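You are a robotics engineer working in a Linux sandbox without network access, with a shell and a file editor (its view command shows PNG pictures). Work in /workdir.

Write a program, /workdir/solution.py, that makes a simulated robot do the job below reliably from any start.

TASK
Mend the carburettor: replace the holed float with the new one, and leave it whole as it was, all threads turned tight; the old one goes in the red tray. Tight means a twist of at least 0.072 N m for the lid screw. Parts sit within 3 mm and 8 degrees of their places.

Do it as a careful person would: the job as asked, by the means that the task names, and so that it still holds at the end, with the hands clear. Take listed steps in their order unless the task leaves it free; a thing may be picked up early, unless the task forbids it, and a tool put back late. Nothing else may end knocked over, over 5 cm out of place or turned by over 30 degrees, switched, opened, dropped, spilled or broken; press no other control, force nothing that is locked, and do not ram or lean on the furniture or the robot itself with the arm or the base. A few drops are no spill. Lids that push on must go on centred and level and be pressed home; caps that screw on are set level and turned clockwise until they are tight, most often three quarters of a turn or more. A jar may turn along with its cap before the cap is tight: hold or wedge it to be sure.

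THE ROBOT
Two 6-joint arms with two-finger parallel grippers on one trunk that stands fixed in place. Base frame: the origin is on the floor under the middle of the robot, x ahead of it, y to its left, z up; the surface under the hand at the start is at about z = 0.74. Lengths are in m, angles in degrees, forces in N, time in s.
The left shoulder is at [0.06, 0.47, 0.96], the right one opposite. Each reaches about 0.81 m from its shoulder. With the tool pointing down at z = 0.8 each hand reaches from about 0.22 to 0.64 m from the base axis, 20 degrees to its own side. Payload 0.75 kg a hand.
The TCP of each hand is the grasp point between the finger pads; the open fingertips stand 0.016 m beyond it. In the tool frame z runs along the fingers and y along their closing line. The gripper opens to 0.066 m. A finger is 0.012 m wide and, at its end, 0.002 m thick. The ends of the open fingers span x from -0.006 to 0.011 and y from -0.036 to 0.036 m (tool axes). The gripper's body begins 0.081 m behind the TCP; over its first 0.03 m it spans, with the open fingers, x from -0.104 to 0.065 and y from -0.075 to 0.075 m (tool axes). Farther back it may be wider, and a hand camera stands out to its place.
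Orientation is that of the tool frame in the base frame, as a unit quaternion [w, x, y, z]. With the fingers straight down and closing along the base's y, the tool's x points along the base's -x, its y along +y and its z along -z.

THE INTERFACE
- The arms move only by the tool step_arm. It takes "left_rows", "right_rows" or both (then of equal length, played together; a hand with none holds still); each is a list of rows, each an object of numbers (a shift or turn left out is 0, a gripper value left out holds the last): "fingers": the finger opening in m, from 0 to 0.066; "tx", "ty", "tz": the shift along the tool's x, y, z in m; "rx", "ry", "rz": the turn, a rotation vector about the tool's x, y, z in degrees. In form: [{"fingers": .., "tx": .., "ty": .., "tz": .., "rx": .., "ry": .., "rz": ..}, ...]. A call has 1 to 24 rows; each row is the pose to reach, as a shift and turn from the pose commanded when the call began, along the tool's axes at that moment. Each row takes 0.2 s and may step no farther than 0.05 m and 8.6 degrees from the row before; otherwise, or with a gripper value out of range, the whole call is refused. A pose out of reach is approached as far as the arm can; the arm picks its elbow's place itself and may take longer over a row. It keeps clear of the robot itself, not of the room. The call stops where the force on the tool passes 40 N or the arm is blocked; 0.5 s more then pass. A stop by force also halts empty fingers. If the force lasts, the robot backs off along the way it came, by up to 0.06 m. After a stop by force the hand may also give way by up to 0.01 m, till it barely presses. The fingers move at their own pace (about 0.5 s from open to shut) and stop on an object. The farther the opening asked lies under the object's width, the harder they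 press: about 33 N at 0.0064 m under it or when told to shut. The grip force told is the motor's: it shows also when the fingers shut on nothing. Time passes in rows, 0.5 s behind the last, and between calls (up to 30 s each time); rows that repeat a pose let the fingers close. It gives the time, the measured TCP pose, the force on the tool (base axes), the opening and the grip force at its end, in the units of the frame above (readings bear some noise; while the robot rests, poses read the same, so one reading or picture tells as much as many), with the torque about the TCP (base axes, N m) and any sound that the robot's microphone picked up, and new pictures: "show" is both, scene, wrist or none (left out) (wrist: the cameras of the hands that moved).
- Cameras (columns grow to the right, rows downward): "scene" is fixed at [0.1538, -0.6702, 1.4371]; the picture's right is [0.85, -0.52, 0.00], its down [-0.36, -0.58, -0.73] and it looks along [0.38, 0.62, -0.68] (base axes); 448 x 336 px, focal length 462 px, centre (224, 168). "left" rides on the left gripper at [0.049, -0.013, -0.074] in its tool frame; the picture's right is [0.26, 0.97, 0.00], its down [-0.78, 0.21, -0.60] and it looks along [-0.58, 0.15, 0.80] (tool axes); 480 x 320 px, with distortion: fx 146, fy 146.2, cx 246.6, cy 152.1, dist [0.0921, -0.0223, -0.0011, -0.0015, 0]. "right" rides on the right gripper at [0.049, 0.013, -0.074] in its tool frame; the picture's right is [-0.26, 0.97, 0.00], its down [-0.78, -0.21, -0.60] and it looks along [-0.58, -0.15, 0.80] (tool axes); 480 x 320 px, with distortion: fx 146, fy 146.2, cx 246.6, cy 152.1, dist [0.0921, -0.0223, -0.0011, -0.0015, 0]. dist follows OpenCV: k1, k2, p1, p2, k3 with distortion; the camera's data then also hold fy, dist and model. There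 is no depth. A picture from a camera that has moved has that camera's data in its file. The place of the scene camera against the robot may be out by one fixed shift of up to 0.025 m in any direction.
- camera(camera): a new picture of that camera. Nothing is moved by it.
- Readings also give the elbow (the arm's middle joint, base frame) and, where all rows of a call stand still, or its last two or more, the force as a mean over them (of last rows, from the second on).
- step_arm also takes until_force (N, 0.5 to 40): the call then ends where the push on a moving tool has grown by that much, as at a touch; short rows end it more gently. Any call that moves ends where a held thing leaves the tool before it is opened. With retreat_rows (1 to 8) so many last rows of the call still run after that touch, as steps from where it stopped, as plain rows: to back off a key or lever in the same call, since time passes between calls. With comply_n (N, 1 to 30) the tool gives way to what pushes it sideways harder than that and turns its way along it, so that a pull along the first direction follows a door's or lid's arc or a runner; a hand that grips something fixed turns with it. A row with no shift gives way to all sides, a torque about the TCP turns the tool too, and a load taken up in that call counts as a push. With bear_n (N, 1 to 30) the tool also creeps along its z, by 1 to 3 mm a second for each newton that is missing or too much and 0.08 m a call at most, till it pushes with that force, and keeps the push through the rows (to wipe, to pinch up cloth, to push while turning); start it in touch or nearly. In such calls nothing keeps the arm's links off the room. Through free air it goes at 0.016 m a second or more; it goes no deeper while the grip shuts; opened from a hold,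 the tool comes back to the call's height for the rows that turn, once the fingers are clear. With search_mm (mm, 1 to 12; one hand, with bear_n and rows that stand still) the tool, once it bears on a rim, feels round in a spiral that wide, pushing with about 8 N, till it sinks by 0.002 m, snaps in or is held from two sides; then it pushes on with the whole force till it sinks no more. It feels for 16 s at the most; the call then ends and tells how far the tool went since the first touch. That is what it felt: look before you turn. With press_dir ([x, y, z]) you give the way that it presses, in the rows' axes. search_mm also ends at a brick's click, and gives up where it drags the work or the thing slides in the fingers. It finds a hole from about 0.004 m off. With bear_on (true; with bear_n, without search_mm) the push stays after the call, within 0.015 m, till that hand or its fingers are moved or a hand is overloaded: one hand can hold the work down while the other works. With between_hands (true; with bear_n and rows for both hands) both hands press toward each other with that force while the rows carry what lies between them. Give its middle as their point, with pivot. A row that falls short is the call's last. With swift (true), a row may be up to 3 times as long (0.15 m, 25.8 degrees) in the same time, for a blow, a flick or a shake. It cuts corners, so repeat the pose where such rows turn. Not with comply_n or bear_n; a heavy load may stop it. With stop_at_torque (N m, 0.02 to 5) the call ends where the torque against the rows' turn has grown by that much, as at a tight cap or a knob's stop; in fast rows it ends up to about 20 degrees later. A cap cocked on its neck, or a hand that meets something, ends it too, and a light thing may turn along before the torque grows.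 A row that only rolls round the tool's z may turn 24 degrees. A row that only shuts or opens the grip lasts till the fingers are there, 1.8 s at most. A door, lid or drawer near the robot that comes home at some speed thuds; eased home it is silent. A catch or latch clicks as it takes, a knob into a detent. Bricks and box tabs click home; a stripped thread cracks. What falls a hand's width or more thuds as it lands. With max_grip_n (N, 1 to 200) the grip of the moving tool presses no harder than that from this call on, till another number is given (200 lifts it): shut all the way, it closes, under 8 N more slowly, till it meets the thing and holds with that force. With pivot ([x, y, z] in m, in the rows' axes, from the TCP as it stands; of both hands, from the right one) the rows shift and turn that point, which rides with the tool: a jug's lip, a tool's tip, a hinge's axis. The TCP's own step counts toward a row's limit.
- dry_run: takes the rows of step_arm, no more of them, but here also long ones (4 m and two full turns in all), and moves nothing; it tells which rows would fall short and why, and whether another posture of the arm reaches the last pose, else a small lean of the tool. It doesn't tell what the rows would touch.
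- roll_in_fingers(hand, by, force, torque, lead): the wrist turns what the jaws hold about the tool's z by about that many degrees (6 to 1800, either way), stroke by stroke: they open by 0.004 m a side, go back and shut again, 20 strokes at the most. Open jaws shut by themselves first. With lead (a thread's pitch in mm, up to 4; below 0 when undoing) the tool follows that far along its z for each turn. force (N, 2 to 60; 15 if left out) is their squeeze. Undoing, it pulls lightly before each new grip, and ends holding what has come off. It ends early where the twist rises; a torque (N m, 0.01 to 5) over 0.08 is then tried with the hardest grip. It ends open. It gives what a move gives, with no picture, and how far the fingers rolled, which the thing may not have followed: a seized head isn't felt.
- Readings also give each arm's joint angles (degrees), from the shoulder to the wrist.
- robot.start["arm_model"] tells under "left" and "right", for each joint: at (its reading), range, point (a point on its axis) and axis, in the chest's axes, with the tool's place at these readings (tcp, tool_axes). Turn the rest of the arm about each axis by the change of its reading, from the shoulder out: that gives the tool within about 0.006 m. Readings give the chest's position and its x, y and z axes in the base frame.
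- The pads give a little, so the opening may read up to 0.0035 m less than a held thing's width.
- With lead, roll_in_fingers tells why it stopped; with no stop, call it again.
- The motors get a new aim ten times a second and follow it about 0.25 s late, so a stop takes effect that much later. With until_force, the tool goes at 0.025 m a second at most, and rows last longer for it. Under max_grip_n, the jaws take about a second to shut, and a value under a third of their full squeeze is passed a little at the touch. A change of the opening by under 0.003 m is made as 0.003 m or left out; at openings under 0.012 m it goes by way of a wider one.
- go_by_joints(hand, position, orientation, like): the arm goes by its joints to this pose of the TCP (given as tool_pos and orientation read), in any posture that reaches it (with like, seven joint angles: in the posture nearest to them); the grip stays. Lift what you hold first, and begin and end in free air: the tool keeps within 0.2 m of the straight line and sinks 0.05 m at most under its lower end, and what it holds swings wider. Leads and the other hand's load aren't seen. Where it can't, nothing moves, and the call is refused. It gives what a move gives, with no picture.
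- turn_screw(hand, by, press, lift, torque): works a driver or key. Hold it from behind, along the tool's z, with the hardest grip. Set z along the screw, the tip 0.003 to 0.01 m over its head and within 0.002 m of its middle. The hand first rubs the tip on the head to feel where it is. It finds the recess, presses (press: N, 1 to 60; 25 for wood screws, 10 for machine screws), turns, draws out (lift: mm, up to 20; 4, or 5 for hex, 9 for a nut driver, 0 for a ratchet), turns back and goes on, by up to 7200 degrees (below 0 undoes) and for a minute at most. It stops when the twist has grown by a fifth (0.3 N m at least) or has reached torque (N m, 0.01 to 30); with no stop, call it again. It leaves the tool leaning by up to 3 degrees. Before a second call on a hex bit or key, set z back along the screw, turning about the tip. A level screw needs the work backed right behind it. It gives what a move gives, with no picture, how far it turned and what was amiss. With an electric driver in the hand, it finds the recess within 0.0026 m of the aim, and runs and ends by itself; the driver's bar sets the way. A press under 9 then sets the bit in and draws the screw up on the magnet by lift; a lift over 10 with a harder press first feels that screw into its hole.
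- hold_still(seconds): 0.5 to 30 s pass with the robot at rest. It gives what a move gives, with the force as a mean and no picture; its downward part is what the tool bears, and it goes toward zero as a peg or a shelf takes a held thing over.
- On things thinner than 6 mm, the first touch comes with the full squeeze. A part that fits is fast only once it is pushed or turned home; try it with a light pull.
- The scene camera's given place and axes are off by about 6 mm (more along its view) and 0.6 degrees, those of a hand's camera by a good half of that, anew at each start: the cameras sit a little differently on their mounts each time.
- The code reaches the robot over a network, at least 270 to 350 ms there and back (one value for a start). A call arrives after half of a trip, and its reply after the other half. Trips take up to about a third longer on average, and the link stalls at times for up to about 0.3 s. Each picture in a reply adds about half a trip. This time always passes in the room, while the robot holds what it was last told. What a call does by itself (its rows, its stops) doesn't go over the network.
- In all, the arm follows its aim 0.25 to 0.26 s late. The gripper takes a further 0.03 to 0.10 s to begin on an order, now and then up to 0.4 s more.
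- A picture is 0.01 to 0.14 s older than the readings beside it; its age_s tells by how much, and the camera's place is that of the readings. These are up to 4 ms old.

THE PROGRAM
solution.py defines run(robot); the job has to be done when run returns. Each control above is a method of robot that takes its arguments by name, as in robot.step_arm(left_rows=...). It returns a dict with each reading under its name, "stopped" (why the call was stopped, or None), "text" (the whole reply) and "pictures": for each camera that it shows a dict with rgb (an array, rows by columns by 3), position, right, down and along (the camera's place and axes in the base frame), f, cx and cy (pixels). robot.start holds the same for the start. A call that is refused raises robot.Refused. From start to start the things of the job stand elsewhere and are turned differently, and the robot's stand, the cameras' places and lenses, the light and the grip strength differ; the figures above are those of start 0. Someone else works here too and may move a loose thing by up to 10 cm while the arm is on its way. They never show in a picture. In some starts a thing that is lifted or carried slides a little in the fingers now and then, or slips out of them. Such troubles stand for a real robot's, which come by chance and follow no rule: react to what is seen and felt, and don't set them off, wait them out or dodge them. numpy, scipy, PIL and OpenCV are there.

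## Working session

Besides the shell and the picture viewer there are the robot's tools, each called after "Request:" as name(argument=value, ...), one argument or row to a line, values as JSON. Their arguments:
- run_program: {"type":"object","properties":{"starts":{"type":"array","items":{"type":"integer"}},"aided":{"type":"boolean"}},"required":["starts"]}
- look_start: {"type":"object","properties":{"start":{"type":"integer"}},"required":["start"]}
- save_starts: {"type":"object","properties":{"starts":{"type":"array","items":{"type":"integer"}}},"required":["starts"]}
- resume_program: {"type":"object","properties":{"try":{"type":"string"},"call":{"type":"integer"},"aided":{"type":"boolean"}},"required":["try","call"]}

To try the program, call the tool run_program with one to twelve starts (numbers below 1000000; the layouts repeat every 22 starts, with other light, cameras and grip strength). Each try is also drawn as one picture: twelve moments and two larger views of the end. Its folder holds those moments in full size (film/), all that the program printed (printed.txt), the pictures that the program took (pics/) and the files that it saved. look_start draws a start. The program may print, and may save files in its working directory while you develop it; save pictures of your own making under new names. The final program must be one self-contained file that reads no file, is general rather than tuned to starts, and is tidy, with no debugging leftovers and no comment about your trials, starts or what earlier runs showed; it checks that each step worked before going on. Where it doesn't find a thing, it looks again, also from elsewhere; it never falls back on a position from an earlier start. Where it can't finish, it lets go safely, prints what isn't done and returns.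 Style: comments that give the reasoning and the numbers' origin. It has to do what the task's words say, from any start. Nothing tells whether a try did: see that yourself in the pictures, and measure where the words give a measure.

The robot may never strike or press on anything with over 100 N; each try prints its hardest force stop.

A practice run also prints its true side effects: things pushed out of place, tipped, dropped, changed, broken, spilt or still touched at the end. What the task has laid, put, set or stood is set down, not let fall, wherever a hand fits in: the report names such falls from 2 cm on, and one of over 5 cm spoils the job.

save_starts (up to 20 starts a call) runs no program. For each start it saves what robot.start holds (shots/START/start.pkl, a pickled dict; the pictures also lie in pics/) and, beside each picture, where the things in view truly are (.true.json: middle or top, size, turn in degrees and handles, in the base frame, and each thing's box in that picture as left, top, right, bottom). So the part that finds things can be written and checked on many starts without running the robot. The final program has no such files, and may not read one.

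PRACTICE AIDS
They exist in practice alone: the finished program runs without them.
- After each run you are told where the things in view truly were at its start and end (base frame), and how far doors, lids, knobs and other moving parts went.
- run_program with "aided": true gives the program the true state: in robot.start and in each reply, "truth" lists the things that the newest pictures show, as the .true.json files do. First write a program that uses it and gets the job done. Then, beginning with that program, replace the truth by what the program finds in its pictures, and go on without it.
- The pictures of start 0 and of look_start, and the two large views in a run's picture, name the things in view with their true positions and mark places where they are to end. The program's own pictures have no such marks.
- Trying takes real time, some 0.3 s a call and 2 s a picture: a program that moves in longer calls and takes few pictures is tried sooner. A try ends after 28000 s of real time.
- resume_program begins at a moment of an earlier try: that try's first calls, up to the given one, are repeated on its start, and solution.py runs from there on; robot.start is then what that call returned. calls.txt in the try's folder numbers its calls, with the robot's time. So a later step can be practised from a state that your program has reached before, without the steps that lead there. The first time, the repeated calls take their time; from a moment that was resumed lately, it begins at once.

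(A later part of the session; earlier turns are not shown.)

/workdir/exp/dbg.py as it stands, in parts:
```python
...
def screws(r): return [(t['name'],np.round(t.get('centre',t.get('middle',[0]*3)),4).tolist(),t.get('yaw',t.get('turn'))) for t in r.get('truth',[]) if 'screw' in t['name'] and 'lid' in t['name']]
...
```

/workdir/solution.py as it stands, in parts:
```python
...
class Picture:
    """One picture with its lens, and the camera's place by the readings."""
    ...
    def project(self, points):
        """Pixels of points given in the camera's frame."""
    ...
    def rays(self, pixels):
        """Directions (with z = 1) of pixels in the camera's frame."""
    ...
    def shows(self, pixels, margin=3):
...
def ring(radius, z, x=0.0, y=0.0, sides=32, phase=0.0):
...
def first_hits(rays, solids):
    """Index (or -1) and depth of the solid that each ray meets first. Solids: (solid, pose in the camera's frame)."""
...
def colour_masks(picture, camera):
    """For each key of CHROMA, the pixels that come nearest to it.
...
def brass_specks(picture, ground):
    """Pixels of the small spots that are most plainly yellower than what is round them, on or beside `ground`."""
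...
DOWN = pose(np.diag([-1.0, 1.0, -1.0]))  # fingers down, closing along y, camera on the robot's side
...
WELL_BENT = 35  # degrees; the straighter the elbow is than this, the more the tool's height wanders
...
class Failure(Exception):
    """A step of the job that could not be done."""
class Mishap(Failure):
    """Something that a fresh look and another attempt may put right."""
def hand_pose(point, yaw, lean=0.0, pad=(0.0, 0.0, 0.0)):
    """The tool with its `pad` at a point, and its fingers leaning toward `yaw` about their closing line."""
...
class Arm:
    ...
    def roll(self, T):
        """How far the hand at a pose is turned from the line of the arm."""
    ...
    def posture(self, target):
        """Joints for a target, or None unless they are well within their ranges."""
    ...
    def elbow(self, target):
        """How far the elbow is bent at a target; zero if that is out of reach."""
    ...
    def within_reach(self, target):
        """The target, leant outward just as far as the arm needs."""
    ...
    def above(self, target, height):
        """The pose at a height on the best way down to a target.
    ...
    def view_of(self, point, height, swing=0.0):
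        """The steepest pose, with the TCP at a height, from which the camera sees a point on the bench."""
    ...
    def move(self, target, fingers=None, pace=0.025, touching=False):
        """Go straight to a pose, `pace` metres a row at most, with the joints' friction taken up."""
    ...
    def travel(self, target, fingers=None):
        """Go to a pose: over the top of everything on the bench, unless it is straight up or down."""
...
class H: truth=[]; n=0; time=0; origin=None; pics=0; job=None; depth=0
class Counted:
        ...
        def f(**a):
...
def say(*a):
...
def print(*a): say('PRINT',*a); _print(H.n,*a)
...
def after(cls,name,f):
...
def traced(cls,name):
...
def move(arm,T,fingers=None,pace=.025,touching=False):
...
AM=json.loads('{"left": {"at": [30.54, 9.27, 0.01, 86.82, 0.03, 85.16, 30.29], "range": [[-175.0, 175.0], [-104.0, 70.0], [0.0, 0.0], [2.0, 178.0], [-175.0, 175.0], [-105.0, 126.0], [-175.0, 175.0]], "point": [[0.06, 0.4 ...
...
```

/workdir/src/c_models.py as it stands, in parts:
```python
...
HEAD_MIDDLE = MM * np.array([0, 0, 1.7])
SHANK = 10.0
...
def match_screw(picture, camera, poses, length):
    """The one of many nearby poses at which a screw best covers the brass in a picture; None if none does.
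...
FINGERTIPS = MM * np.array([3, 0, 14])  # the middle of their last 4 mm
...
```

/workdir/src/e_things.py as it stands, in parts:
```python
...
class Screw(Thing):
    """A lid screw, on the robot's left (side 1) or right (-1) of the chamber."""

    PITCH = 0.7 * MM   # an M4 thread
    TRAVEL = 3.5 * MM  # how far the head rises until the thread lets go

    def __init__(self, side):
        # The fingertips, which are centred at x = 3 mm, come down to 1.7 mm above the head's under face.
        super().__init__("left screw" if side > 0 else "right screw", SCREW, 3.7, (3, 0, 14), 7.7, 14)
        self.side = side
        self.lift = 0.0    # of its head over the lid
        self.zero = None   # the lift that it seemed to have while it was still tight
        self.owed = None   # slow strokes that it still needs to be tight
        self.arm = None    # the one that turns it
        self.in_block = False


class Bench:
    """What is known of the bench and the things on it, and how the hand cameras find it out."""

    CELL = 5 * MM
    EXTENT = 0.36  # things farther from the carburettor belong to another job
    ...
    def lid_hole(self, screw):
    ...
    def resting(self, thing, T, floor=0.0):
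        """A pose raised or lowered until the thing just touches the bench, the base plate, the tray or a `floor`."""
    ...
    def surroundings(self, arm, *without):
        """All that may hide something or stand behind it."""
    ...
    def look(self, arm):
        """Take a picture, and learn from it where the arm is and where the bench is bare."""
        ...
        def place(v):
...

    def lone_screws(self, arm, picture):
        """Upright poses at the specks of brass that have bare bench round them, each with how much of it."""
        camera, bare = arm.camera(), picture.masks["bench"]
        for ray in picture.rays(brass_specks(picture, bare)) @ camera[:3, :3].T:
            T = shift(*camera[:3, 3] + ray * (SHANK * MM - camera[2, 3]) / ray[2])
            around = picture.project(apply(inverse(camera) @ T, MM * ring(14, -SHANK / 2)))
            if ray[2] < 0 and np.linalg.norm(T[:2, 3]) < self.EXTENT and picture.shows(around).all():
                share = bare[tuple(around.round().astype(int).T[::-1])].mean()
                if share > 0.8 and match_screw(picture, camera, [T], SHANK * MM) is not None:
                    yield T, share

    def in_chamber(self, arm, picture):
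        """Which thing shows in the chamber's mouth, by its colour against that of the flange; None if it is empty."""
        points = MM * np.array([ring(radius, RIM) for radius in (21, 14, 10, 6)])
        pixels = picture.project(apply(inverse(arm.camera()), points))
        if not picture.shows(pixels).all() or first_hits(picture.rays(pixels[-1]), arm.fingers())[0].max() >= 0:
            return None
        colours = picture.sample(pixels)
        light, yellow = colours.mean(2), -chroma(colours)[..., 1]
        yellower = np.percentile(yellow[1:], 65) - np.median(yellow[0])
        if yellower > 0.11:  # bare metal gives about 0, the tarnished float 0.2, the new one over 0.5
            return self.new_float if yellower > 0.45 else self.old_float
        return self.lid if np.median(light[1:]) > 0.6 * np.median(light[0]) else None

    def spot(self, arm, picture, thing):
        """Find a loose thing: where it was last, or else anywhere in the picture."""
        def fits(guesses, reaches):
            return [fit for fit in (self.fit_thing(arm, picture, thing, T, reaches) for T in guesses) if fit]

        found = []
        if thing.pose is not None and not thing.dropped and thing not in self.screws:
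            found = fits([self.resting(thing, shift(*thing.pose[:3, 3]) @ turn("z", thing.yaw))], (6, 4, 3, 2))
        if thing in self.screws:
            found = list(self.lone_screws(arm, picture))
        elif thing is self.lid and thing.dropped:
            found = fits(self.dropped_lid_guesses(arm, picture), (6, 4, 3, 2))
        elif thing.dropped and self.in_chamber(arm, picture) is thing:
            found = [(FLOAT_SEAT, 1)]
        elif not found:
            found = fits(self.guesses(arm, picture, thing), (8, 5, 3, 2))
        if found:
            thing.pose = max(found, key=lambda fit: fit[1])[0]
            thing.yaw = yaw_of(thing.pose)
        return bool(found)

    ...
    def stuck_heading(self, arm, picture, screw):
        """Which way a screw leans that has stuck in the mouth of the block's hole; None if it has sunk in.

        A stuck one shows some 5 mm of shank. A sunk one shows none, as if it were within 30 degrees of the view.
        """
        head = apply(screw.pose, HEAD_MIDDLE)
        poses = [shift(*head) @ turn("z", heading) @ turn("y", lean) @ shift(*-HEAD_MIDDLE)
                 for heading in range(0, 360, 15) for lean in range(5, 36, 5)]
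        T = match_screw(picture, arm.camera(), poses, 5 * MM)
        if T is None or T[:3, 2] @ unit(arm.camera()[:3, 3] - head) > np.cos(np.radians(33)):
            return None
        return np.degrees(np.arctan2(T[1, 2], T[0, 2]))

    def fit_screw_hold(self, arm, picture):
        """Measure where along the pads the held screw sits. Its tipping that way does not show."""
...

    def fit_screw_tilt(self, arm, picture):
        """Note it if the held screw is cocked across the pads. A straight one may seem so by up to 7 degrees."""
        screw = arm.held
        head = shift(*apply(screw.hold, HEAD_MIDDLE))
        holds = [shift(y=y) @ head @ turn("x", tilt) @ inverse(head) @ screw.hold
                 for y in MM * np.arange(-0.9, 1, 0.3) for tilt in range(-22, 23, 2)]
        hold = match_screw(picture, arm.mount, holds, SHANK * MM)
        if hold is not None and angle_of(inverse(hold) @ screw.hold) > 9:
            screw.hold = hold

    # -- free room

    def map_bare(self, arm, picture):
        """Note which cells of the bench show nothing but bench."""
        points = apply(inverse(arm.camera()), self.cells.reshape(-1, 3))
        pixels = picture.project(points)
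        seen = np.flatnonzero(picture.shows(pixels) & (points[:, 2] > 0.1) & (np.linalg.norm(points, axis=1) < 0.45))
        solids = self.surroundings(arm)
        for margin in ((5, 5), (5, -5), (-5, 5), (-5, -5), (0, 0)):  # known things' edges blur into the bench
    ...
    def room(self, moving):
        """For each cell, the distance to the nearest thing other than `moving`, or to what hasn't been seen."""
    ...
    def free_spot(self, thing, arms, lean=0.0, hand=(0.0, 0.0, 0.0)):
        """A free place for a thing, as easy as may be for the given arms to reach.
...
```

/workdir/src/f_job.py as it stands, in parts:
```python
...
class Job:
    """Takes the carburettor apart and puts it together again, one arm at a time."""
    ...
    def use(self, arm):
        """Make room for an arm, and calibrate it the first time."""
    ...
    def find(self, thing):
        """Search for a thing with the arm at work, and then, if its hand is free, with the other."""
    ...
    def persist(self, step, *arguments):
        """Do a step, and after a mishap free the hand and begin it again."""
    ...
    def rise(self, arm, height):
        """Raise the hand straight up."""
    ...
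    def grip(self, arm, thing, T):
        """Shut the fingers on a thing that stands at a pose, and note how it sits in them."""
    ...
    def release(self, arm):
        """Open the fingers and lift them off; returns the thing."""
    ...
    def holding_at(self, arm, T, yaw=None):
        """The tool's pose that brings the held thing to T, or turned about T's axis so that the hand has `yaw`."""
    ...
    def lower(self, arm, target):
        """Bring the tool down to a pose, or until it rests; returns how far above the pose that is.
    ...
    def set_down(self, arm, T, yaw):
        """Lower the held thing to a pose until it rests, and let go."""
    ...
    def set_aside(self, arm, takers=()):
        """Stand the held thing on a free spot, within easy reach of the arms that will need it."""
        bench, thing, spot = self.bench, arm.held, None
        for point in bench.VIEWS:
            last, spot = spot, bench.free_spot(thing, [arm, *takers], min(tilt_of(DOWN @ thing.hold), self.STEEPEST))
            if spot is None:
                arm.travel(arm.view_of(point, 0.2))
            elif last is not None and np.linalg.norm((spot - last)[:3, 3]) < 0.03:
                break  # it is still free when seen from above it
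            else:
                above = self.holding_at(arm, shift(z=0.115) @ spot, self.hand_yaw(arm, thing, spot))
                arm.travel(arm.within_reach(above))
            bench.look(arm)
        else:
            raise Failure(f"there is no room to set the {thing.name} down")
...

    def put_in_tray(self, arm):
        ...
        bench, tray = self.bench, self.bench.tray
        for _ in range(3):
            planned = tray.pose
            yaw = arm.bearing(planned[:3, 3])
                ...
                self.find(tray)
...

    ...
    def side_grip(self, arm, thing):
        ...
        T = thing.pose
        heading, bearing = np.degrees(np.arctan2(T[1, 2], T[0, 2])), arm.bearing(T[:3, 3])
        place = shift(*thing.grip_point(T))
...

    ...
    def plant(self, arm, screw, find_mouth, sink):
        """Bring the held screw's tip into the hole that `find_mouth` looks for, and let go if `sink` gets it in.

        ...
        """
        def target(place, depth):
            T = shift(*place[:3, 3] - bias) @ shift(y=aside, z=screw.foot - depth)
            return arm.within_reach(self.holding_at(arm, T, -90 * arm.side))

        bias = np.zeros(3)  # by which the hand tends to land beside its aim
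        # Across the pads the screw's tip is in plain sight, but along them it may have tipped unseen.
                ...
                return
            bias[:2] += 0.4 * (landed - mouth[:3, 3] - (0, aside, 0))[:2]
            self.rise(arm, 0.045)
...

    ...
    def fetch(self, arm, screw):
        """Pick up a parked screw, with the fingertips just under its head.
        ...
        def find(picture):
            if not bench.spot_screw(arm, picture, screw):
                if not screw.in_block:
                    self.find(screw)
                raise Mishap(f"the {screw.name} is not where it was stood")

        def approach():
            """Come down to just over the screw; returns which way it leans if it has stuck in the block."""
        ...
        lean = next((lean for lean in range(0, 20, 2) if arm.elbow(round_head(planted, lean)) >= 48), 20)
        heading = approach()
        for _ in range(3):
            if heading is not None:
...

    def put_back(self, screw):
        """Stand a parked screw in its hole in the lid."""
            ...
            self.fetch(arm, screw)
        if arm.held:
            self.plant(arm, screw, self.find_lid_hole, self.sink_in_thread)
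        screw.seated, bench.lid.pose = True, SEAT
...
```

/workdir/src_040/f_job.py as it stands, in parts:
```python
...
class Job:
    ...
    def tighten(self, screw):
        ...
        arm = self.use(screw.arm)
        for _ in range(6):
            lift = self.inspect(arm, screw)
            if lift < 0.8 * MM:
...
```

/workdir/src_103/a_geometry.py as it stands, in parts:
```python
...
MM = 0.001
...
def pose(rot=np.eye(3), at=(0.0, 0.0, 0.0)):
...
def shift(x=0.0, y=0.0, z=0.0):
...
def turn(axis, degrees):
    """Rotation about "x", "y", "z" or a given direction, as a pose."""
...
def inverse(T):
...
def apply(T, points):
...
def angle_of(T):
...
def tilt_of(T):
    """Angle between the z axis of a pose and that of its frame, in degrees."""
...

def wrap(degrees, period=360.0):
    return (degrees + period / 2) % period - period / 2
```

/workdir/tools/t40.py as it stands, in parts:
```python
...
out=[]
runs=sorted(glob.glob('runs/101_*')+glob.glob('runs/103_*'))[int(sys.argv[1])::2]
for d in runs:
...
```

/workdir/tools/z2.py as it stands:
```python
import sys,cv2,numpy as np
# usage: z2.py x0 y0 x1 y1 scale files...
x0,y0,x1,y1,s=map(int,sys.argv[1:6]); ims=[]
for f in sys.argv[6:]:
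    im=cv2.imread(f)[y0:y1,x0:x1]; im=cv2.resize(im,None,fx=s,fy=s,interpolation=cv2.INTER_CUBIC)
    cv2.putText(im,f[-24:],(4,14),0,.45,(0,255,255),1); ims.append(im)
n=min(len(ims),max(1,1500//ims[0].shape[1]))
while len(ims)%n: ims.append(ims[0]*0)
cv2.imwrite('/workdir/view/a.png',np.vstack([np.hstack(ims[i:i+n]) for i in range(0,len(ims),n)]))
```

View /workdir/view/a.png

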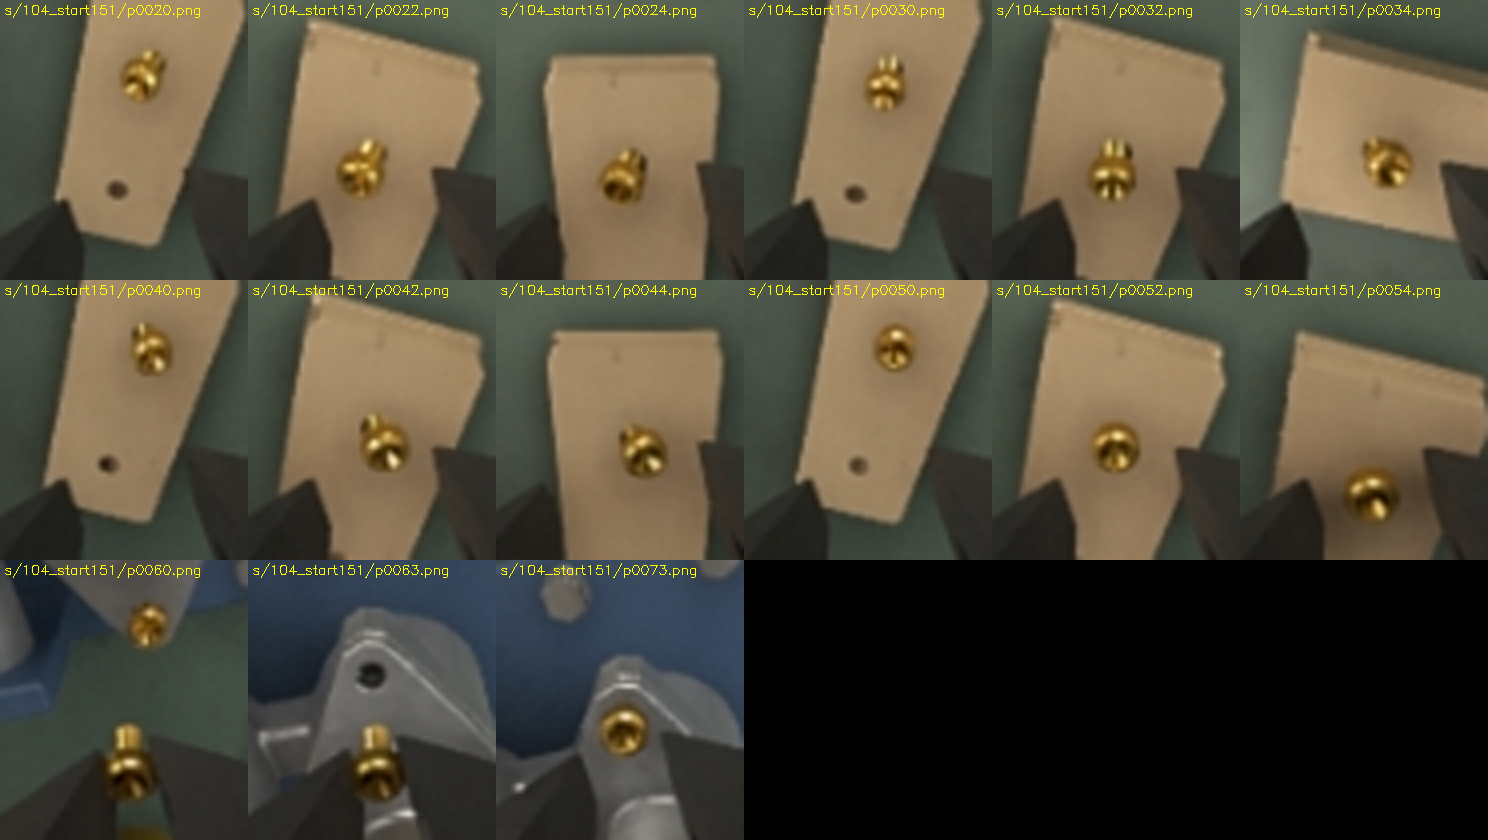

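```bash
cd /workdir; python - <<'EOF'
def rep(f,a,b):
    s=open(f).read(); assert s.count(a)==1,(f,a,s.count(a)); open(f,'w').write(s.replace(a,b))
rep('src/f_job.py','''        for _ in range(3):
            if heading is not None:''','''        for _ in range(6):
            if heading is not None:''')
EOF
cp -r src src_104; cat > /tmp/e.py <<'EOF'
A,C,E,F='src/a_geometry.py','src/c_models.py','src/e_things.py','src/f_job.py'
def rep(f,a,b):
    s=open(f).read(); assert s.count(a)==1,(f,a,s.count(a)); open(f,'w').write(s.replace(a,b))
def between(f,a,b,new):
    s=open(f).read(); i=s.index(a); j=s.index(b,i); open(f,'w').write(s[:i]+new+s[j:])
rep(A,'def wrap(','''def heading_of(T):
    """Which way a pose's z axis leans."""
    return float(np.degrees(np.arctan2(T[1, 2], T[0, 2])))


def wrap(''')
rep(E,'return np.degrees(np.arctan2(T[1, 2], T[0, 2]))','return heading_of(T)')
rep(F,'np.degrees(np.arctan2(T[1, 2], T[0, 2])), arm.bearing','heading_of(T), arm.bearing')
rep(E,'''until the thread lets go
''','''until the thread lets go
    LYING = turn("y", 79.5)  # on the rims of its head and its tip
''')
between(E,'    def lone_screws(','    def in_chamber(','''    def lone_screws(self, arm, picture, screw):
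        """Poses, upright or lying, at the specks of brass that have bare bench round them; each with how much of it."""
        camera, bare = arm.camera(), picture.masks["bench"]
        ways = [np.eye(4)] + [turn("z", heading) @ screw.LYING for heading in range(0, 360, 20)]
        ways = [shift(z=-apply(T, screw.points)[:, 2].min()) @ T for T in ways]
        heads = np.array([apply(T, HEAD_MIDDLE) for T in ways])
        for ray in picture.rays(brass_specks(picture, bare)) @ camera[:3, :3].T:
            seen = camera[:3, 3] + ray * (heads[:, 2:] - camera[2, 3]) / ray[2]
            around = picture.project(apply(inverse(camera), seen[-1] + MM * ring(15, 0)))
            if ray[2] >= 0 or np.linalg.norm(seen[0, :2]) > self.EXTENT or not picture.shows(around).all():
                continue
            share = bare[tuple(around.round().astype(int).T[::-1])].mean()
            poses = [shift(*way) @ T for way, T in zip(seen - heads, ways) if share > 0.7]
            for reach, yaws in ((6 * MM, [0]), (2 * MM, [0, -6, 6, -12, 12]), (0.6 * MM, [0, -3, 3])):
                steps = np.linspace(-reach, reach, 7)
                poses = [pose((turn("z", yaw) @ T)[:3, :3], T[:3, 3] + (x, y, 0))
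                         for T in poses if T is not None for yaw in yaws for x in steps for y in steps]
                poses = [match_screw(picture, camera, poses, SHANK * MM) if poses else None]
            if poses[0] is not None:
                yield poses[0], share

''')
rep(E,'list(self.lone_screws(arm, picture))','list(self.lone_screws(arm, picture, thing))')
between(E,'    def fit_screw_tilt(','    # -- free room','''    def fit_screw_tilt(self, arm, picture):
        """Note it if the held screw is cocked across the pads. Seen end on, a straight one seems so by 7 degrees."""
        screw = arm.held
        head, hinge = shift(*apply(screw.hold, HEAD_MIDDLE)), np.cross((0, 1, 0), screw.hold[:3, 2])
        holds = [shift(y=y) @ head @ turn(hinge, tilt) @ inverse(head) @ screw.hold
                 for y in MM * np.arange(-0.9, 1, 0.3) for tilt in range(-22, 23, 2)]
        hold = match_screw(picture, arm.mount, holds, SHANK * MM)
        if hold is not None and (screw.held_aslant() or angle_of(inverse(hold) @ screw.hold) > 9):
            screw.hold = hold

''')
rep(E,'''        self.in_block = False

''','''        self.in_block = False

    def held_aslant(self):
        """Whether the hand has it so that it could not stand it on the bench."""
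        return tilt_of(DOWN @ self.hold) > 45

''')
rep(F,'''                if not screw.in_block:
                    self.find(screw)
''','')
rep(F,'''        heading = approach()
        for _ in range(6):''','''        screw.dropped = not screw.in_block  # should the fingers not get it, it may have fallen over
        heading = approach()
        for _ in range(6):''')
rep(F,'''            T = shift(*place[:3, 3] - bias) @ shift(y=aside, z=screw.foot - depth)
            return arm.within_reach(self.holding_at(arm, T, -90 * arm.side))

''','''            T = shift(*place[:3, 3] + aside * along - bias) @ shift(z=screw.foot - depth)
            return arm.within_reach(self.holding_at(arm, T, yaw))

        # A hand that leans far has room only on the robot's side of the lid.
        yaw, along = (0, np.array([1, 0, 0])) if screw.held_aslant() else (-90 * arm.side, np.array([0, 1, 0]))
''')
rep(F,'(landed - mouth[:3, 3] - (0, aside, 0))','(landed - mouth[:3, 3] - aside * along)')
rep(F,'''        bench, thing, spot = self.bench, arm.held, None
''','''        bench, thing, spot = self.bench, arm.held, None
        if thing in bench.screws and thing.held_aslant():  # it is laid down, with the fingertips for its foot
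            thing.hold = shift(*FINGERTIPS) @ DOWN @ shift(z=thing.foot)
''')
between(F,'    def put_back(','        if arm.held:\n            self.plant(arm, screw, self.find_lid_hole','''    def fallen_grip(self, arm, screw):
        """The fingertips on the bench round a lying screw's head; leaning toward its tip, if the hand has room."""
        head, heading, pad = apply(screw.pose, HEAD_MIDDLE), heading_of(screw.pose), MM * np.array([3.5, 0, 12.5])
        leaning = hand_pose(head, heading, -22, pad)
        # The far side of the gripper's body is then 5 cm over the bench, lower than carburettor and leaflet.
        body = apply(leaning, np.array([(-0.104, 0, -0.081), (-0.04, 0, -0.081)]))[:, :2]
        clear = np.linalg.norm(body, axis=1).min() > 0.11 and body[0, 0] < 0.1
        if clear and abs(arm.roll(leaning)) < 150 and arm.elbow(leaning) > WELL_BENT:
            return leaning
        bearing = arm.bearing(head)
        return arm.within_reach(hand_pose(head, bearing + wrap(heading - bearing, 180), 0, pad))

    def glean(self, arm, screw):
        """Pick up a screw that lies on its side."""
        for _ in range(12):  # it rolls round in circles for a good while
            last = screw.pose
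            arm.travel(arm.within_reach(self.fallen_grip(arm, screw) @ shift(z=-0.04)), fingers=0.034)
            if not self.bench.spot(arm, self.bench.look(arm), screw):
                raise Mishap(f"the {screw.name} has rolled away")
            if np.linalg.norm((screw.pose - last)[:3, 3]) < 1.5 * MM:
                break
        if tilt_of(screw.pose) < 45:
            return self.fetch(arm, screw)
        target = self.fallen_grip(arm, screw)
        arm.move(arm.above(target, 0.016), 0.018, pace=0.008)
        self.grip(arm, screw, shift(z=self.lower(arm, target)) @ screw.pose)
        self.rise(arm, 0.03)
        picture = self.bench.look(arm)
        self.bench.fit_screw_hold(arm, picture)
        self.bench.fit_screw_tilt(arm, picture)

    def lay_ready(self, arm, screw):
        """Lay the held screw on a free spot, pointing so that the hand has room to lean at it."""
        heading = turn("z", arm.bearing((-0.14, 0)) + 130 * arm.side)
        spot = self.bench.free_spot(screw, [arm], hand=apply(heading, (0.1, 0, 0)))
        if spot is None:
            raise Failure(f"there is no room to lay the {screw.name} down")
        lying = self.bench.resting(screw, spot @ heading @ screw.LYING)
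        arm.travel(arm.within_reach(self.holding_at(arm, shift(z=0.04) @ lying)))
        self.set_down(arm, lying, None)
        screw.pose, screw.dropped = lying, True

    def put_back(self, screw):
        """Stand a parked screw in its hole in the lid."""
        if screw.dropped and screw.pose is not None:
            self.find(screw)
        bench, arm = self.bench, self.use(screw.arm)
        if screw.pose is not None and tilt_of(screw.pose) > 45:
            self.glean(arm, screw)
        elif screw.in_block or screw.pose is not None:
            self.fetch(arm, screw)
        if arm.held and tilt_of(turn("y", -58) @ DOWN @ screw.hold) > 18 and screw.held_aslant():
            self.lay_ready(arm, screw)
            raise Mishap(f"the {screw.name} lay where the hand could not lean")
''')
EOF
python /tmp/e.py; cat > exp/e35.py <<'EOF'
traced(Job,'glean'); traced(Job,'lay_ready')
after(Bench,'spot',lambda r,b,arm,p,t:r and say('   heading',round(heading_of(t.pose))))
def run(robot):
    st=dict(robot.start); st.setdefault('arm_model',AM)
    st['pictures']={h:robot.camera(camera=h)['pictures'][h] for h in ('left','right')}
    robot=Counted(robot); robot.__dict__['start']=st
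    job=Job(robot); arm=job.arm=job.arms[0]; b=job.bench
    s=b.screws[0]; s.seated=False; s.arm=arm
    job.use(arm); job.arms[1].origin=arm.origin-arm.error[6:9]
    arm.travel(arm.view_of(b.VIEWS[2],.2))
    if not b.spot(arm,b.look(arm),b.block): job.find(b.block)
    s.in_block=True
    keep=Bench.stuck_heading; Bench.stuck_heading=lambda *a:None
    job.fetch(arm,s); Bench.stuck_heading=keep
    arm.travel(hand_pose((-.15,-.03,.018),60,20,s.pad)); job.release(arm); s.pose[2,3]=.01; s.dropped=True
    say('=== dropped')
    try: job.persist(job.put_back,s); say('DONE')
    except Failure as e: say('FAILED',e)
_fl=Job.find_lid_hole; H.pecks=0
def find_lid_hole(j,arm,s):
    H.pecks+=1
    if H.pecks>5: raise Failure('enough')
    return _fl(j,arm,s)
Job.find_lid_hole=find_lid_hole
EOF
python tools/mk.py final; grep -n "def yaw_of" -A6 src/a_geometry.py; grep -n "def turn" -A6 src/a_geometry.py; cat > tools/t43.py <<'EOF'
import sys,glob,json,cv2,numpy as np,pickle,time,types
sys.path.insert(0,'/workdir')
from solution import *
np.set_printoptions(precision=0,suppress=True)
def load(f):
    d=json.load(open(f[:-3]+'json')); d['rgb']=cv2.imread(f)[...,::-1]; return Picture(d)
J=Job(types.SimpleNamespace(start=pickle.load(open('shots/19/start.pkl','rb')))); B=J.bench
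print(J.arms[0].limits.T)
for arm in J.arms:
  for oy in (.01,.12*arm.side):
    arm.origin=np.array([.433,oy,.74])
    for s in B.screws:
      print(arm.hand,oy,s.name,[arm.posture(hand_pose(B.lid_hole(s)[:3,3]+(0,0,.01),yaw,58,s.pad)) for yaw in (0,-15*arm.side,-90*arm.side)])
for n in ('354_right','360_left','366_left','373_left','379_left','385_left'):
    p=load(f'runs/103_start152/pics/{n}.png'); cam=shift(-.433,-.01,-.74)@p.read; p.masks=colour_masks(p,cam); t=time.time()
    print(n,[(T[:3,3]*1000,round(tilt_of(T)),round(heading_of(T)),float(sh)) for T,sh in B.lone_screws(types.SimpleNamespace(camera=lambda:cam),p,B.screws[0])],round(time.time()-t,1))
EOF
./py tools/t43.py
```

```text
71:def yaw_of(T):
72-    return float(np.degrees(np.arctan2(T[1, 0] - T[0, 1], T[0, 0] + T[1, 1])))
73-
74-
75-def heading_of(T):
76-    """Which way a pose's z axis leans."""
77-    return float(np.degrees(np.arctan2(T[1, 2], T[0, 2])))
34:def turn(axis, degrees):
35-    """Rotation about "x", "y", "z" or a given direction, as a pose."""
36-    axis = np.eye(3)["xyz".index(axis)] if isinstance(axis, str) else unit(axis)
37-    return pose(Rotation.from_rotvec(axis * np.radians(degrees)).as_matrix())
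38-
39-
40-def small_move(six):
[[-175. -104.    2. -175. -105. -175.]
 [ 175.   70.  178.  175.  126.  175.]]
right 0.01 right screw [array([ 67.,  46.,  83., -76.,  53., 118.]), array([ 64.,  40.,  95., -93.,  40., 125.]), array([  36.,   42.,   92.,   87.,   43., -122.])]
right 0.01 left screw [array([ 69.,  56.,  62., -68.,  59., 106.]), array([ 67.,  49.,  78., -80.,  42., 111.]), array([  42.,   48.,   80.,   83.,   40., -112.])]
right -0.12 right screw [array([ 59.,  31., 115., -96.,  47., 139.]), array([  54.,   28.,  123., -121.,   38.,  151.]), array([  20.,   34.,  109.,   84.,   53., -135.])]
right -0.12 left screw [array([ 63.,  38., 101., -86.,  49., 129.]), array([  59.,   33.,  111., -107.,   38.,  139.]), array([  28.,   37.,  102.,   87.,   48., -130.])]
left 0.01 right screw [array([ 68.,  53.,  70., -70.,  57., 110.]), array([ 66.,  46.,  84., -84.,  41., 115.]), array([  40.,   46.,   84.,   85.,   41., -116.])]
left 0.01 left screw [array([ 66.,  43.,  89., -79.,  52., 121.]), array([ 62.,  38., 100., -97.,  39., 129.]), array([  34.,   40.,   95.,   87.,   45., -125.])]
left 0.12 right screw [array([ 63.,  38., 101., -86.,  49., 129.]), array([  59.,   33.,  111., -107.,   38.,  139.]), array([  28.,   37.,  102.,   87.,   48., -130.])]
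left 0.12 left screw [array([ 59.,  31., 115., -96.,  47., 140.]), array([  54.,   28.,  123., -121.,   38.,  151.]), array([  20.,   34.,  109.,   84.,   53., -135.])]
354_right [(array([-145.,   54.,   10.]), 0, 0, 1.0), (array([-145.,   55.,   10.]), 0, 0, 1.0)] 1.3
360_left [(array([-201.,   44.,    4.]), 80, 88, 1.0), (array([-201.,   44.,    4.]), 80, 89, 1.0)] 0.8
366_left [(array([-210.,   31.,    4.]), 80, 15, 0.75)] 0.4
373_left [(array([-210.,   31.,    4.]), 80, 17, 0.78125)] 0.4
379_left [(array([-210.,   31.,    4.]), 80, 14, 0.78125)] 0.4
385_left [(array([-210.,   30.,    4.]), 80, 14, 0.78125)] 0.4
```

```bash
cd /workdir; sed -i 's/@ DOWN @ screw.hold) > 18 and/@ DOWN @ screw.hold) > 12 and/' src/f_job.py; python tools/mk.py final; cp solution.py /tmp/sol_a.py; cat > tools/t44.py <<'EOF'
import sys,glob,json,cv2,numpy as np,types
sys.path.insert(0,'/tmp')
from sol_a import *
def load(f):
    d=json.load(open(f[:-3]+'json')); d['rgb']=cv2.imread(f)[...,::-1]; return Picture(d)
B=Bench(); ims=[]; n=0
for d in sorted(glob.glob('runs/101_*')+glob.glob('runs/103_*')):
    for f in sorted(glob.glob(d+'/pics/0[1-3]*right.png'))[2:9]:
        p=load(f); cam=shift(-.433,.08,-.74)@p.read; p.masks=colour_masks(p,cam); n+=1
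        for T,sh in B.lone_screws(types.SimpleNamespace(camera=lambda:cam),p,B.screws[0]):
            c=p.project(apply(inverse(cam),T[:3,3])).astype(int)
            im=cv2.resize(np.pad(cv2.imread(f),((30,30),(30,30),(0,0)))[c[1]:c[1]+60,c[0]:c[0]+60],None,fx=2,fy=2)
            cv2.putText(im,'%.2f'%sh,(2,11),0,.4,(0,255,255),1); ims.append(im)
print(n,len(ims))
while len(ims)%10 or not ims: ims.append(np.zeros((120,120,3),np.uint8))
cv2.imwrite('view/b.png',np.vstack([np.hstack(ims[i:i+10]) for i in range(0,len(ims),10)]))
EOF
(OMP_NUM_THREADS=1 OPENBLAS_NUM_THREADS=1 nohup ./py tools/t44.py > /tmp/t44.txt 2>&1 &); python tools/mk.py e34 e35
```

```text
(no output)
```

Request:
resume_program(
  try="103_start151",
  call=107,
  aided=true,
)

```text
start 151: the program ran to its end; ended at 447 s after 101 calls; force stops 0; side effects: none; picture: runs/105_start151/film.png
truly, at the start (base frame, m): new float middle [0.476, 0.184, 0.766], turned -13.0 degrees; float chamber lid middle [0.433, 0.01, 0.821], turned -90.0 degrees; red tray top [0.36, 0.15, 0.744], turned 68.0 degrees; cross screwdriver middle [0.343, -0.144, 0.755], turned 34.0 degrees; red tray middle [0.36, 0.15, 0.751], turned -112.0 degrees; screw block middle [0.492, -0.153, 0.746], turned -118.0 degrees; finned head middle [0.348, -0.35, 0.755], turned -90.0 degrees
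truly, at the end (base frame, m): new float middle [0.476, 0.184, 0.766], turned -13.0 degrees; float chamber lid middle [0.433, 0.01, 0.821], turned -90.0 degrees; lid screw middle [0.433, 0.041, 0.806], turned -90.0 degrees; lid screw middle [0.433, -0.021, 0.81], turned 4.0 degrees; red tray top [0.36, 0.15, 0.744], turned 68.0 degrees; screw block middle [0.493, -0.153, 0.746], turned -118.0 degrees; cross screwdriver middle [0.343, -0.144, 0.755], turned 34.0 degrees; red tray middle [0.36, 0.15, 0.751], turned -112.0 degrees; carburettor leaflet middle [0.717, -0.07, 0.873], turned -78.0 degrees
61 Trying again: the right screw lay where the hand could not lean.
99 DONE
```

```bash
cd /workdir; cat /tmp/t44.txt; sed -n '/=== dropped/,$p' runs/105_start151/log.txt | cut -c1-170; ./py tools/z2.py 170 40 320 160 2 $(ls runs/105_start151/p0*.png | tail -n +12 | head -25)
```

```text
168 4
  34    297  === dropped
  34    297  > search right right screw
  36    300   look r [-140.7  -36.3  198.3] yaw 64 lean 0.7 35/42 True corr [0.  2.2 0.3] 0.2
  36    300   spot True right screw est [-141.5  -27.8    3.5] y-28 t80 ERR [ 0.5 -0.8  0.5] true y23 t77
  36    300      heading -28
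  39    305   look r [-123.6  -26.1  150.1] yaw 62 lean 0.1 39/45 True corr [0.1 1.  0.1] 0.2
  39    305   spot True right screw est [-141.4  -27.3    3.5] y-26 t80 ERR [ 0.6 -0.3  0.5] true y23 t77
  39    305      heading -26
  39    305  > glean right right screw
  41    310   look r [-133.5  -32.9   55.9] yaw -26 lean 0.5 0/1 False corr [0. 0. 0.] 0.0
  41    310   spot True right screw est [-141.7  -28.5    3.5] y-31 t80 ERR [ 0.3 -1.5  0.5] true y23 t77
  41    310      heading -31
  46    326   look r [-140.4  -28.1   58.9] yaw 150 lean 0.6 72/77 True corr [-1.2  0.9  0.7] 0.6
  46    326   spot True right screw est [-141.2  -28.1    3.5] y-26 t80 ERR [ 0.8 -1.1  0.5] true y23 t77
  46    326      heading -26
  49    338   down to z 0.8 off [0.1 0.1 2.1] fz 2.2 elbow 76
  49    338   lowered 0.1
  50    340   grip 0.0078 32.5 [-134.2  -31.5   16.3] yaw -26 lean 0.8 [ 1.4 -0.  11.4]
  52    343   look r [-135.5  -31.2   45. ] yaw -26 lean 1.1 0/0 False corr [0. 0. 0.] 0.0
  52    343   hold [ 4.9  0.  11.8] right screw est [-144.   -27.3   32.4] y-26 t80 ERR [-1.  -0.3  0.4] true y25 t77
  52    343   tilt [-55.9  -2.  -10.9]
  52    343  > lay_ready right right screw
  52    343   free [-90. -80.  10.]
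  55    351   > set_down right  
  57    353    look r [-87.6 -85.4  31.4] yaw -65 lean 1.7 92/110 True corr [ 0.2  1.2 -0.8] 0.3
  58    356    down to z 0.2 off [1.2 0.8 2.6] fz 5.1 elbow 82
  58    356    lowered 0.6
  59    358    > release right
  61    362  PRINT Trying again: the right screw lay where the hand could not lean.
  61    362  > free_hand
  63    365  > search right right screw
  66    372   look r [-81.7 -87.1 199.1] yaw 54 lean 0.2 43/46 True corr [0.4 0.2 0.4] 0.2
  66    372   spot True right screw est [-90.  -77.8   3.5] y-63 t80 ERR [ 0.  -0.8  0.5] true y-14 t77
  66    372      heading -63
  68    376   look r [-75.8 -79.  150.1] yaw 54 lean 0.1 52/53 True corr [-0.2  0.1 -0.2] 0.2
  68    376   spot True right screw est [-90.  -78.    3.5] y-63 t80 ERR [ 0.  -1.   0.5] true y-14 t77
  68    376      heading -63
  68    376  > glean right right screw
  73    388   look r [ -77.9 -103.5   51.8] yaw -63 lean 21.8 94/107 True corr [-2.1  0.5 -0.1] 0.4
  73    388   spot True right screw est [-91.4 -78.4   3.5] y-66 t80 ERR [-1.4 -1.4  0.5] true y-14 t77
  73    388      heading -66
  75    391   look r [ -80.2 -103.8   53. ] yaw -66 lean 22.2 102/117 True corr [-0.6  0.1  0.2] 0.1
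  75    391   spot True right screw est [-91.4 -78.6   3.5] y-63 t80 ERR [-1.4 -1.6  0.5] true y-14 t77
  75    391      heading -63
  77    398   down to z 0.8 off [-0.1 -1.   2.9] fz 7.0 elbow 92
  77    398   lowered 0.9
  78    399   grip 0.0078 33.4 [-84.6 -89.8  15.8] yaw -64 lean 22.4 [ 2.4  0.  12. ]
  80    402   look r [-87.3 -89.8  46.1] yaw -63 lean 22.6 82/91 True corr [-1.4  0.3 -0.1] 0.3
  80    402   hold [ 4.2 -0.  13.1] right screw est [-93.4 -78.   34.8] y-63 t80 ERR [-2.4  0.   0.8] true y-14 t77
  80    402   tilt [-47.8  -4.  -30.9]
  80    402  > plant right right screw  
  86    417   lid check True -0.5 ] true y-90 t0 
  89    425   look r [ -9.7 -30.5 103.3] yaw -1 lean 59.6 100/120 True corr [2.  1.  0.6] 0.9
  89    425   hold [ 4.2 -0.3 13.1] right screw est [ -0.4 -31.4  88.6] y-2 t3 ERR [-1.4 -0.4 -0.4] true y14 t5
  90    428   down to z 65.0 off [-0.7 -0.3 -0.2] fz 2.6 elbow 78
  90    428   lowered -2.2
  91    430   down to z 61.0 off [-1.  -0.4  1.9] fz 7.1 elbow 78
  91    430   lowered -0.1
  93    434   down to z 71.9 off [-0.7 -0.2 -9.1] fz -10.3 elbow 66
  93    434   tug -10 True [-0.1  1.6 -0.1] [  4.6   9.6 -10.3]
  93    434   > release right
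  99    446  look r [  0.5 -26.3 105.7] yaw 90 lean 3.8 100/103 True corr [1.  0.5 0.2] 0.3
  99    446  lift 4.6 expected 0.0 right screw est [  0.  -31.   70.9] y0 t0 ERR [0.  0.  0.9] true y4 t0
  99    446  DONE
```

View /workdir/view/a.png

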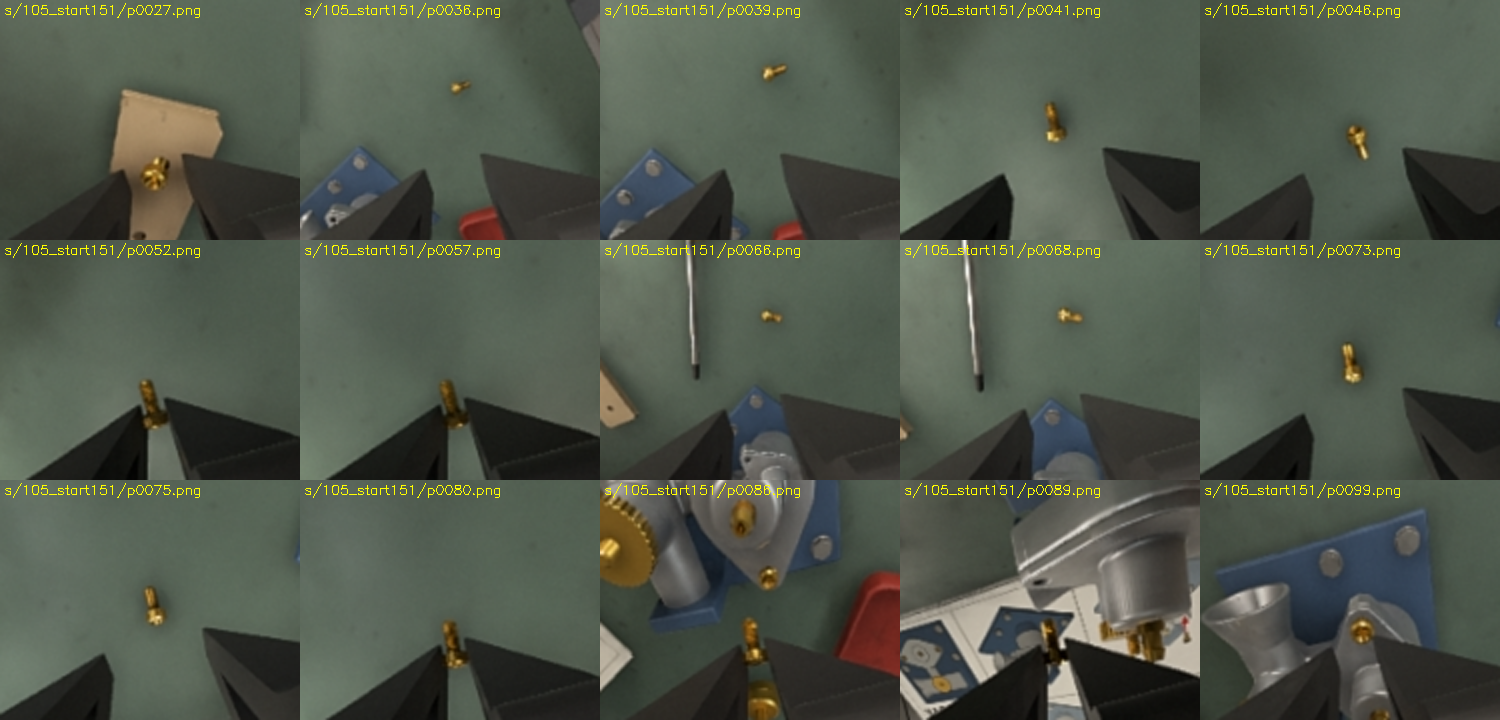

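View /workdir/view/b.png

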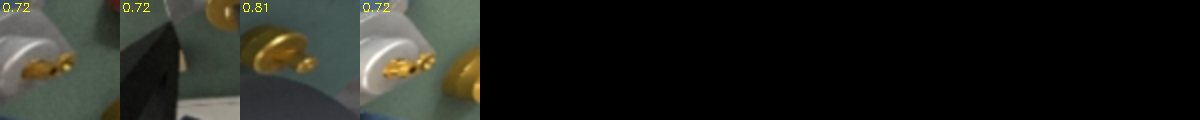

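```bash
cd /workdir; cat > /tmp/e.py <<'EOF'
A,C,E,F='src/a_geometry.py','src/c_models.py','src/e_things.py','src/f_job.py'
def rep(f,a,b):
    s=open(f).read(); assert s.count(a)==1,(f,a,s.count(a)); open(f,'w').write(s.replace(a,b))
rep(E,'turn("y", 79.5)','turn("y", 78)')
rep(E,'''        for ray in picture.rays(brass_specks(picture, bare)) @ camera[:3, :3].T:
            seen =''','''        rays = picture.rays(brass_specks(picture, bare))
        for ray in rays[first_hits(rays, self.surroundings(arm, screw))[0] < 0] @ camera[:3, :3].T:
            seen =''')
rep(F,'''        if arm.held and tilt_of(turn("y", -58) @ DOWN @ screw.hold) > 12 and screw.held_aslant():
''','''        # Gleaned by a leaning hand, it comes upright at a lean of 56 degrees, for which the lid is high enough.
        if arm.held and screw.held_aslant() and tilt_of(turn("y", -56) @ DOWN @ screw.hold) > 12:
''')
EOF
python /tmp/e.py; cat > exp/e36.py <<'EOF'
def run(robot):
    st=dict(robot.start); st.setdefault('arm_model',AM)
    st['pictures']={h:robot.camera(camera=h)['pictures'][h] for h in ('left','right')}
    robot=Counted(robot); robot.__dict__['start']=st
    job=Job(robot); arm=job.arm=job.arms[1]; b=job.bench
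    for a in job.arms: a.origin=np.array([.433,.01,.74])
    job.calibrated=[job.arms[0]]
    for s in b.screws: s.seated=False
    s.arm=arm; s.pose=shift(-.138,.06,.01)
    job.use(arm)
    say('=== dropped')
    try: job.persist(job.put_back,s); say('DONE')
    except Failure as e: say('FAILED',e)
EOF
python tools/mk.py final; cat >> tools/t43.py <<'EOF'
EOF
./py - <<'EOF'
import sys,glob,json,cv2,numpy as np,pickle,time,types
sys.path.insert(0,'/workdir')
from solution import *
def load(f):
    d=json.load(open(f[:-3]+'json')); d['rgb']=cv2.imread(f)[...,::-1]; return Picture(d)
B=Bench()
for n in ('354_right','360_left','385_left','blank'):
    p=load(f'runs/103_start152/pics/{n if n!="blank" else "385_left"}.png')
    if n=='blank': p.rgb[:]=(90,110,95)
    cam=shift(-.433,-.01,-.74)@p.read; p.masks=colour_masks(p,cam)
    print(n,[(T[:3,3]*1000,round(tilt_of(T)),round(heading_of(T)),float(sh)) for T,sh in B.lone_screws(types.SimpleNamespace(camera=lambda:cam,held=None,fingers=lambda:[]),p,B.screws[0])])
EOF
python tools/mk.py e34 e35 e36; tail -2 runs/103_start152/calls.txt
```

```text
354_right [(array([-145.10885479,   54.44537856,   10.        ]), 0, 0, 1.0), (array([-145.24996793,   54.89143986,   10.        ]), 0, 0, 1.0)]
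360_left [(array([-201.07451573,   43.55959804,    4.03541211]), 78, 88, 1.0), (array([-201.09362752,   43.62004679,    4.03541211]), 78, 89, 1.0)]
385_left [(array([-209.64022529,   30.48912635,    4.03541211]), 78, 14, 0.78125)]
blank []
342 726.6 s step_arm
343 730.9 s step_arm
```

Request:
resume_program(
  try="103_start152",
  call=343,
  aided=true,
)

```text
start 152: the program ran to its end; ended at 1345 s after 346 calls; force stops 0; side effects: none; picture: runs/106_start152/film.png
truly, at the start (base frame, m): new float middle [0.421, -0.122, 0.766], turned 15.0 degrees; float chamber lid middle [0.433, 0.01, 0.821], turned -90.0 degrees; red tray top [0.393, 0.164, 0.744], turned -127.0 degrees; cross screwdriver middle [0.315, -0.032, 0.755], turned 64.0 degrees; screw block middle [0.493, -0.14, 0.746], turned -102.0 degrees; finned head middle [0.348, -0.35, 0.755], turned -90.0 degrees; red tray middle [0.393, 0.164, 0.751], turned 53.0 degrees; new barrel middle [0.506, -0.365, 0.778], turned -90.0 degrees; brass washer middle [0.328, -0.46, 0.757], turned -90.0 degrees; head nut middle [0.276, -0.46, 0.754], turned -90.0 degrees; new piston middle [0.433, -0.475, 0.762], turned -90.0 degrees; brass washer middle [0.328, -0.507, 0.757], turned -90.0 degrees; head nut middle [0.276, -0.507, 0.754], turned -90.0 degrees; carburettor leaflet middle [0.702, 0.016, 0.873], turned -95.0 degrees
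truly, at the end (base frame, m): 
20 Trying again: the left screw is not where it was stood.
61 Trying again: the fingers missed the left screw.
77 Trying again: the fingers missed the left screw.
343 Trying again: the left hand cannot reach that far.
344 FAILED the left hand cannot reach that far
```

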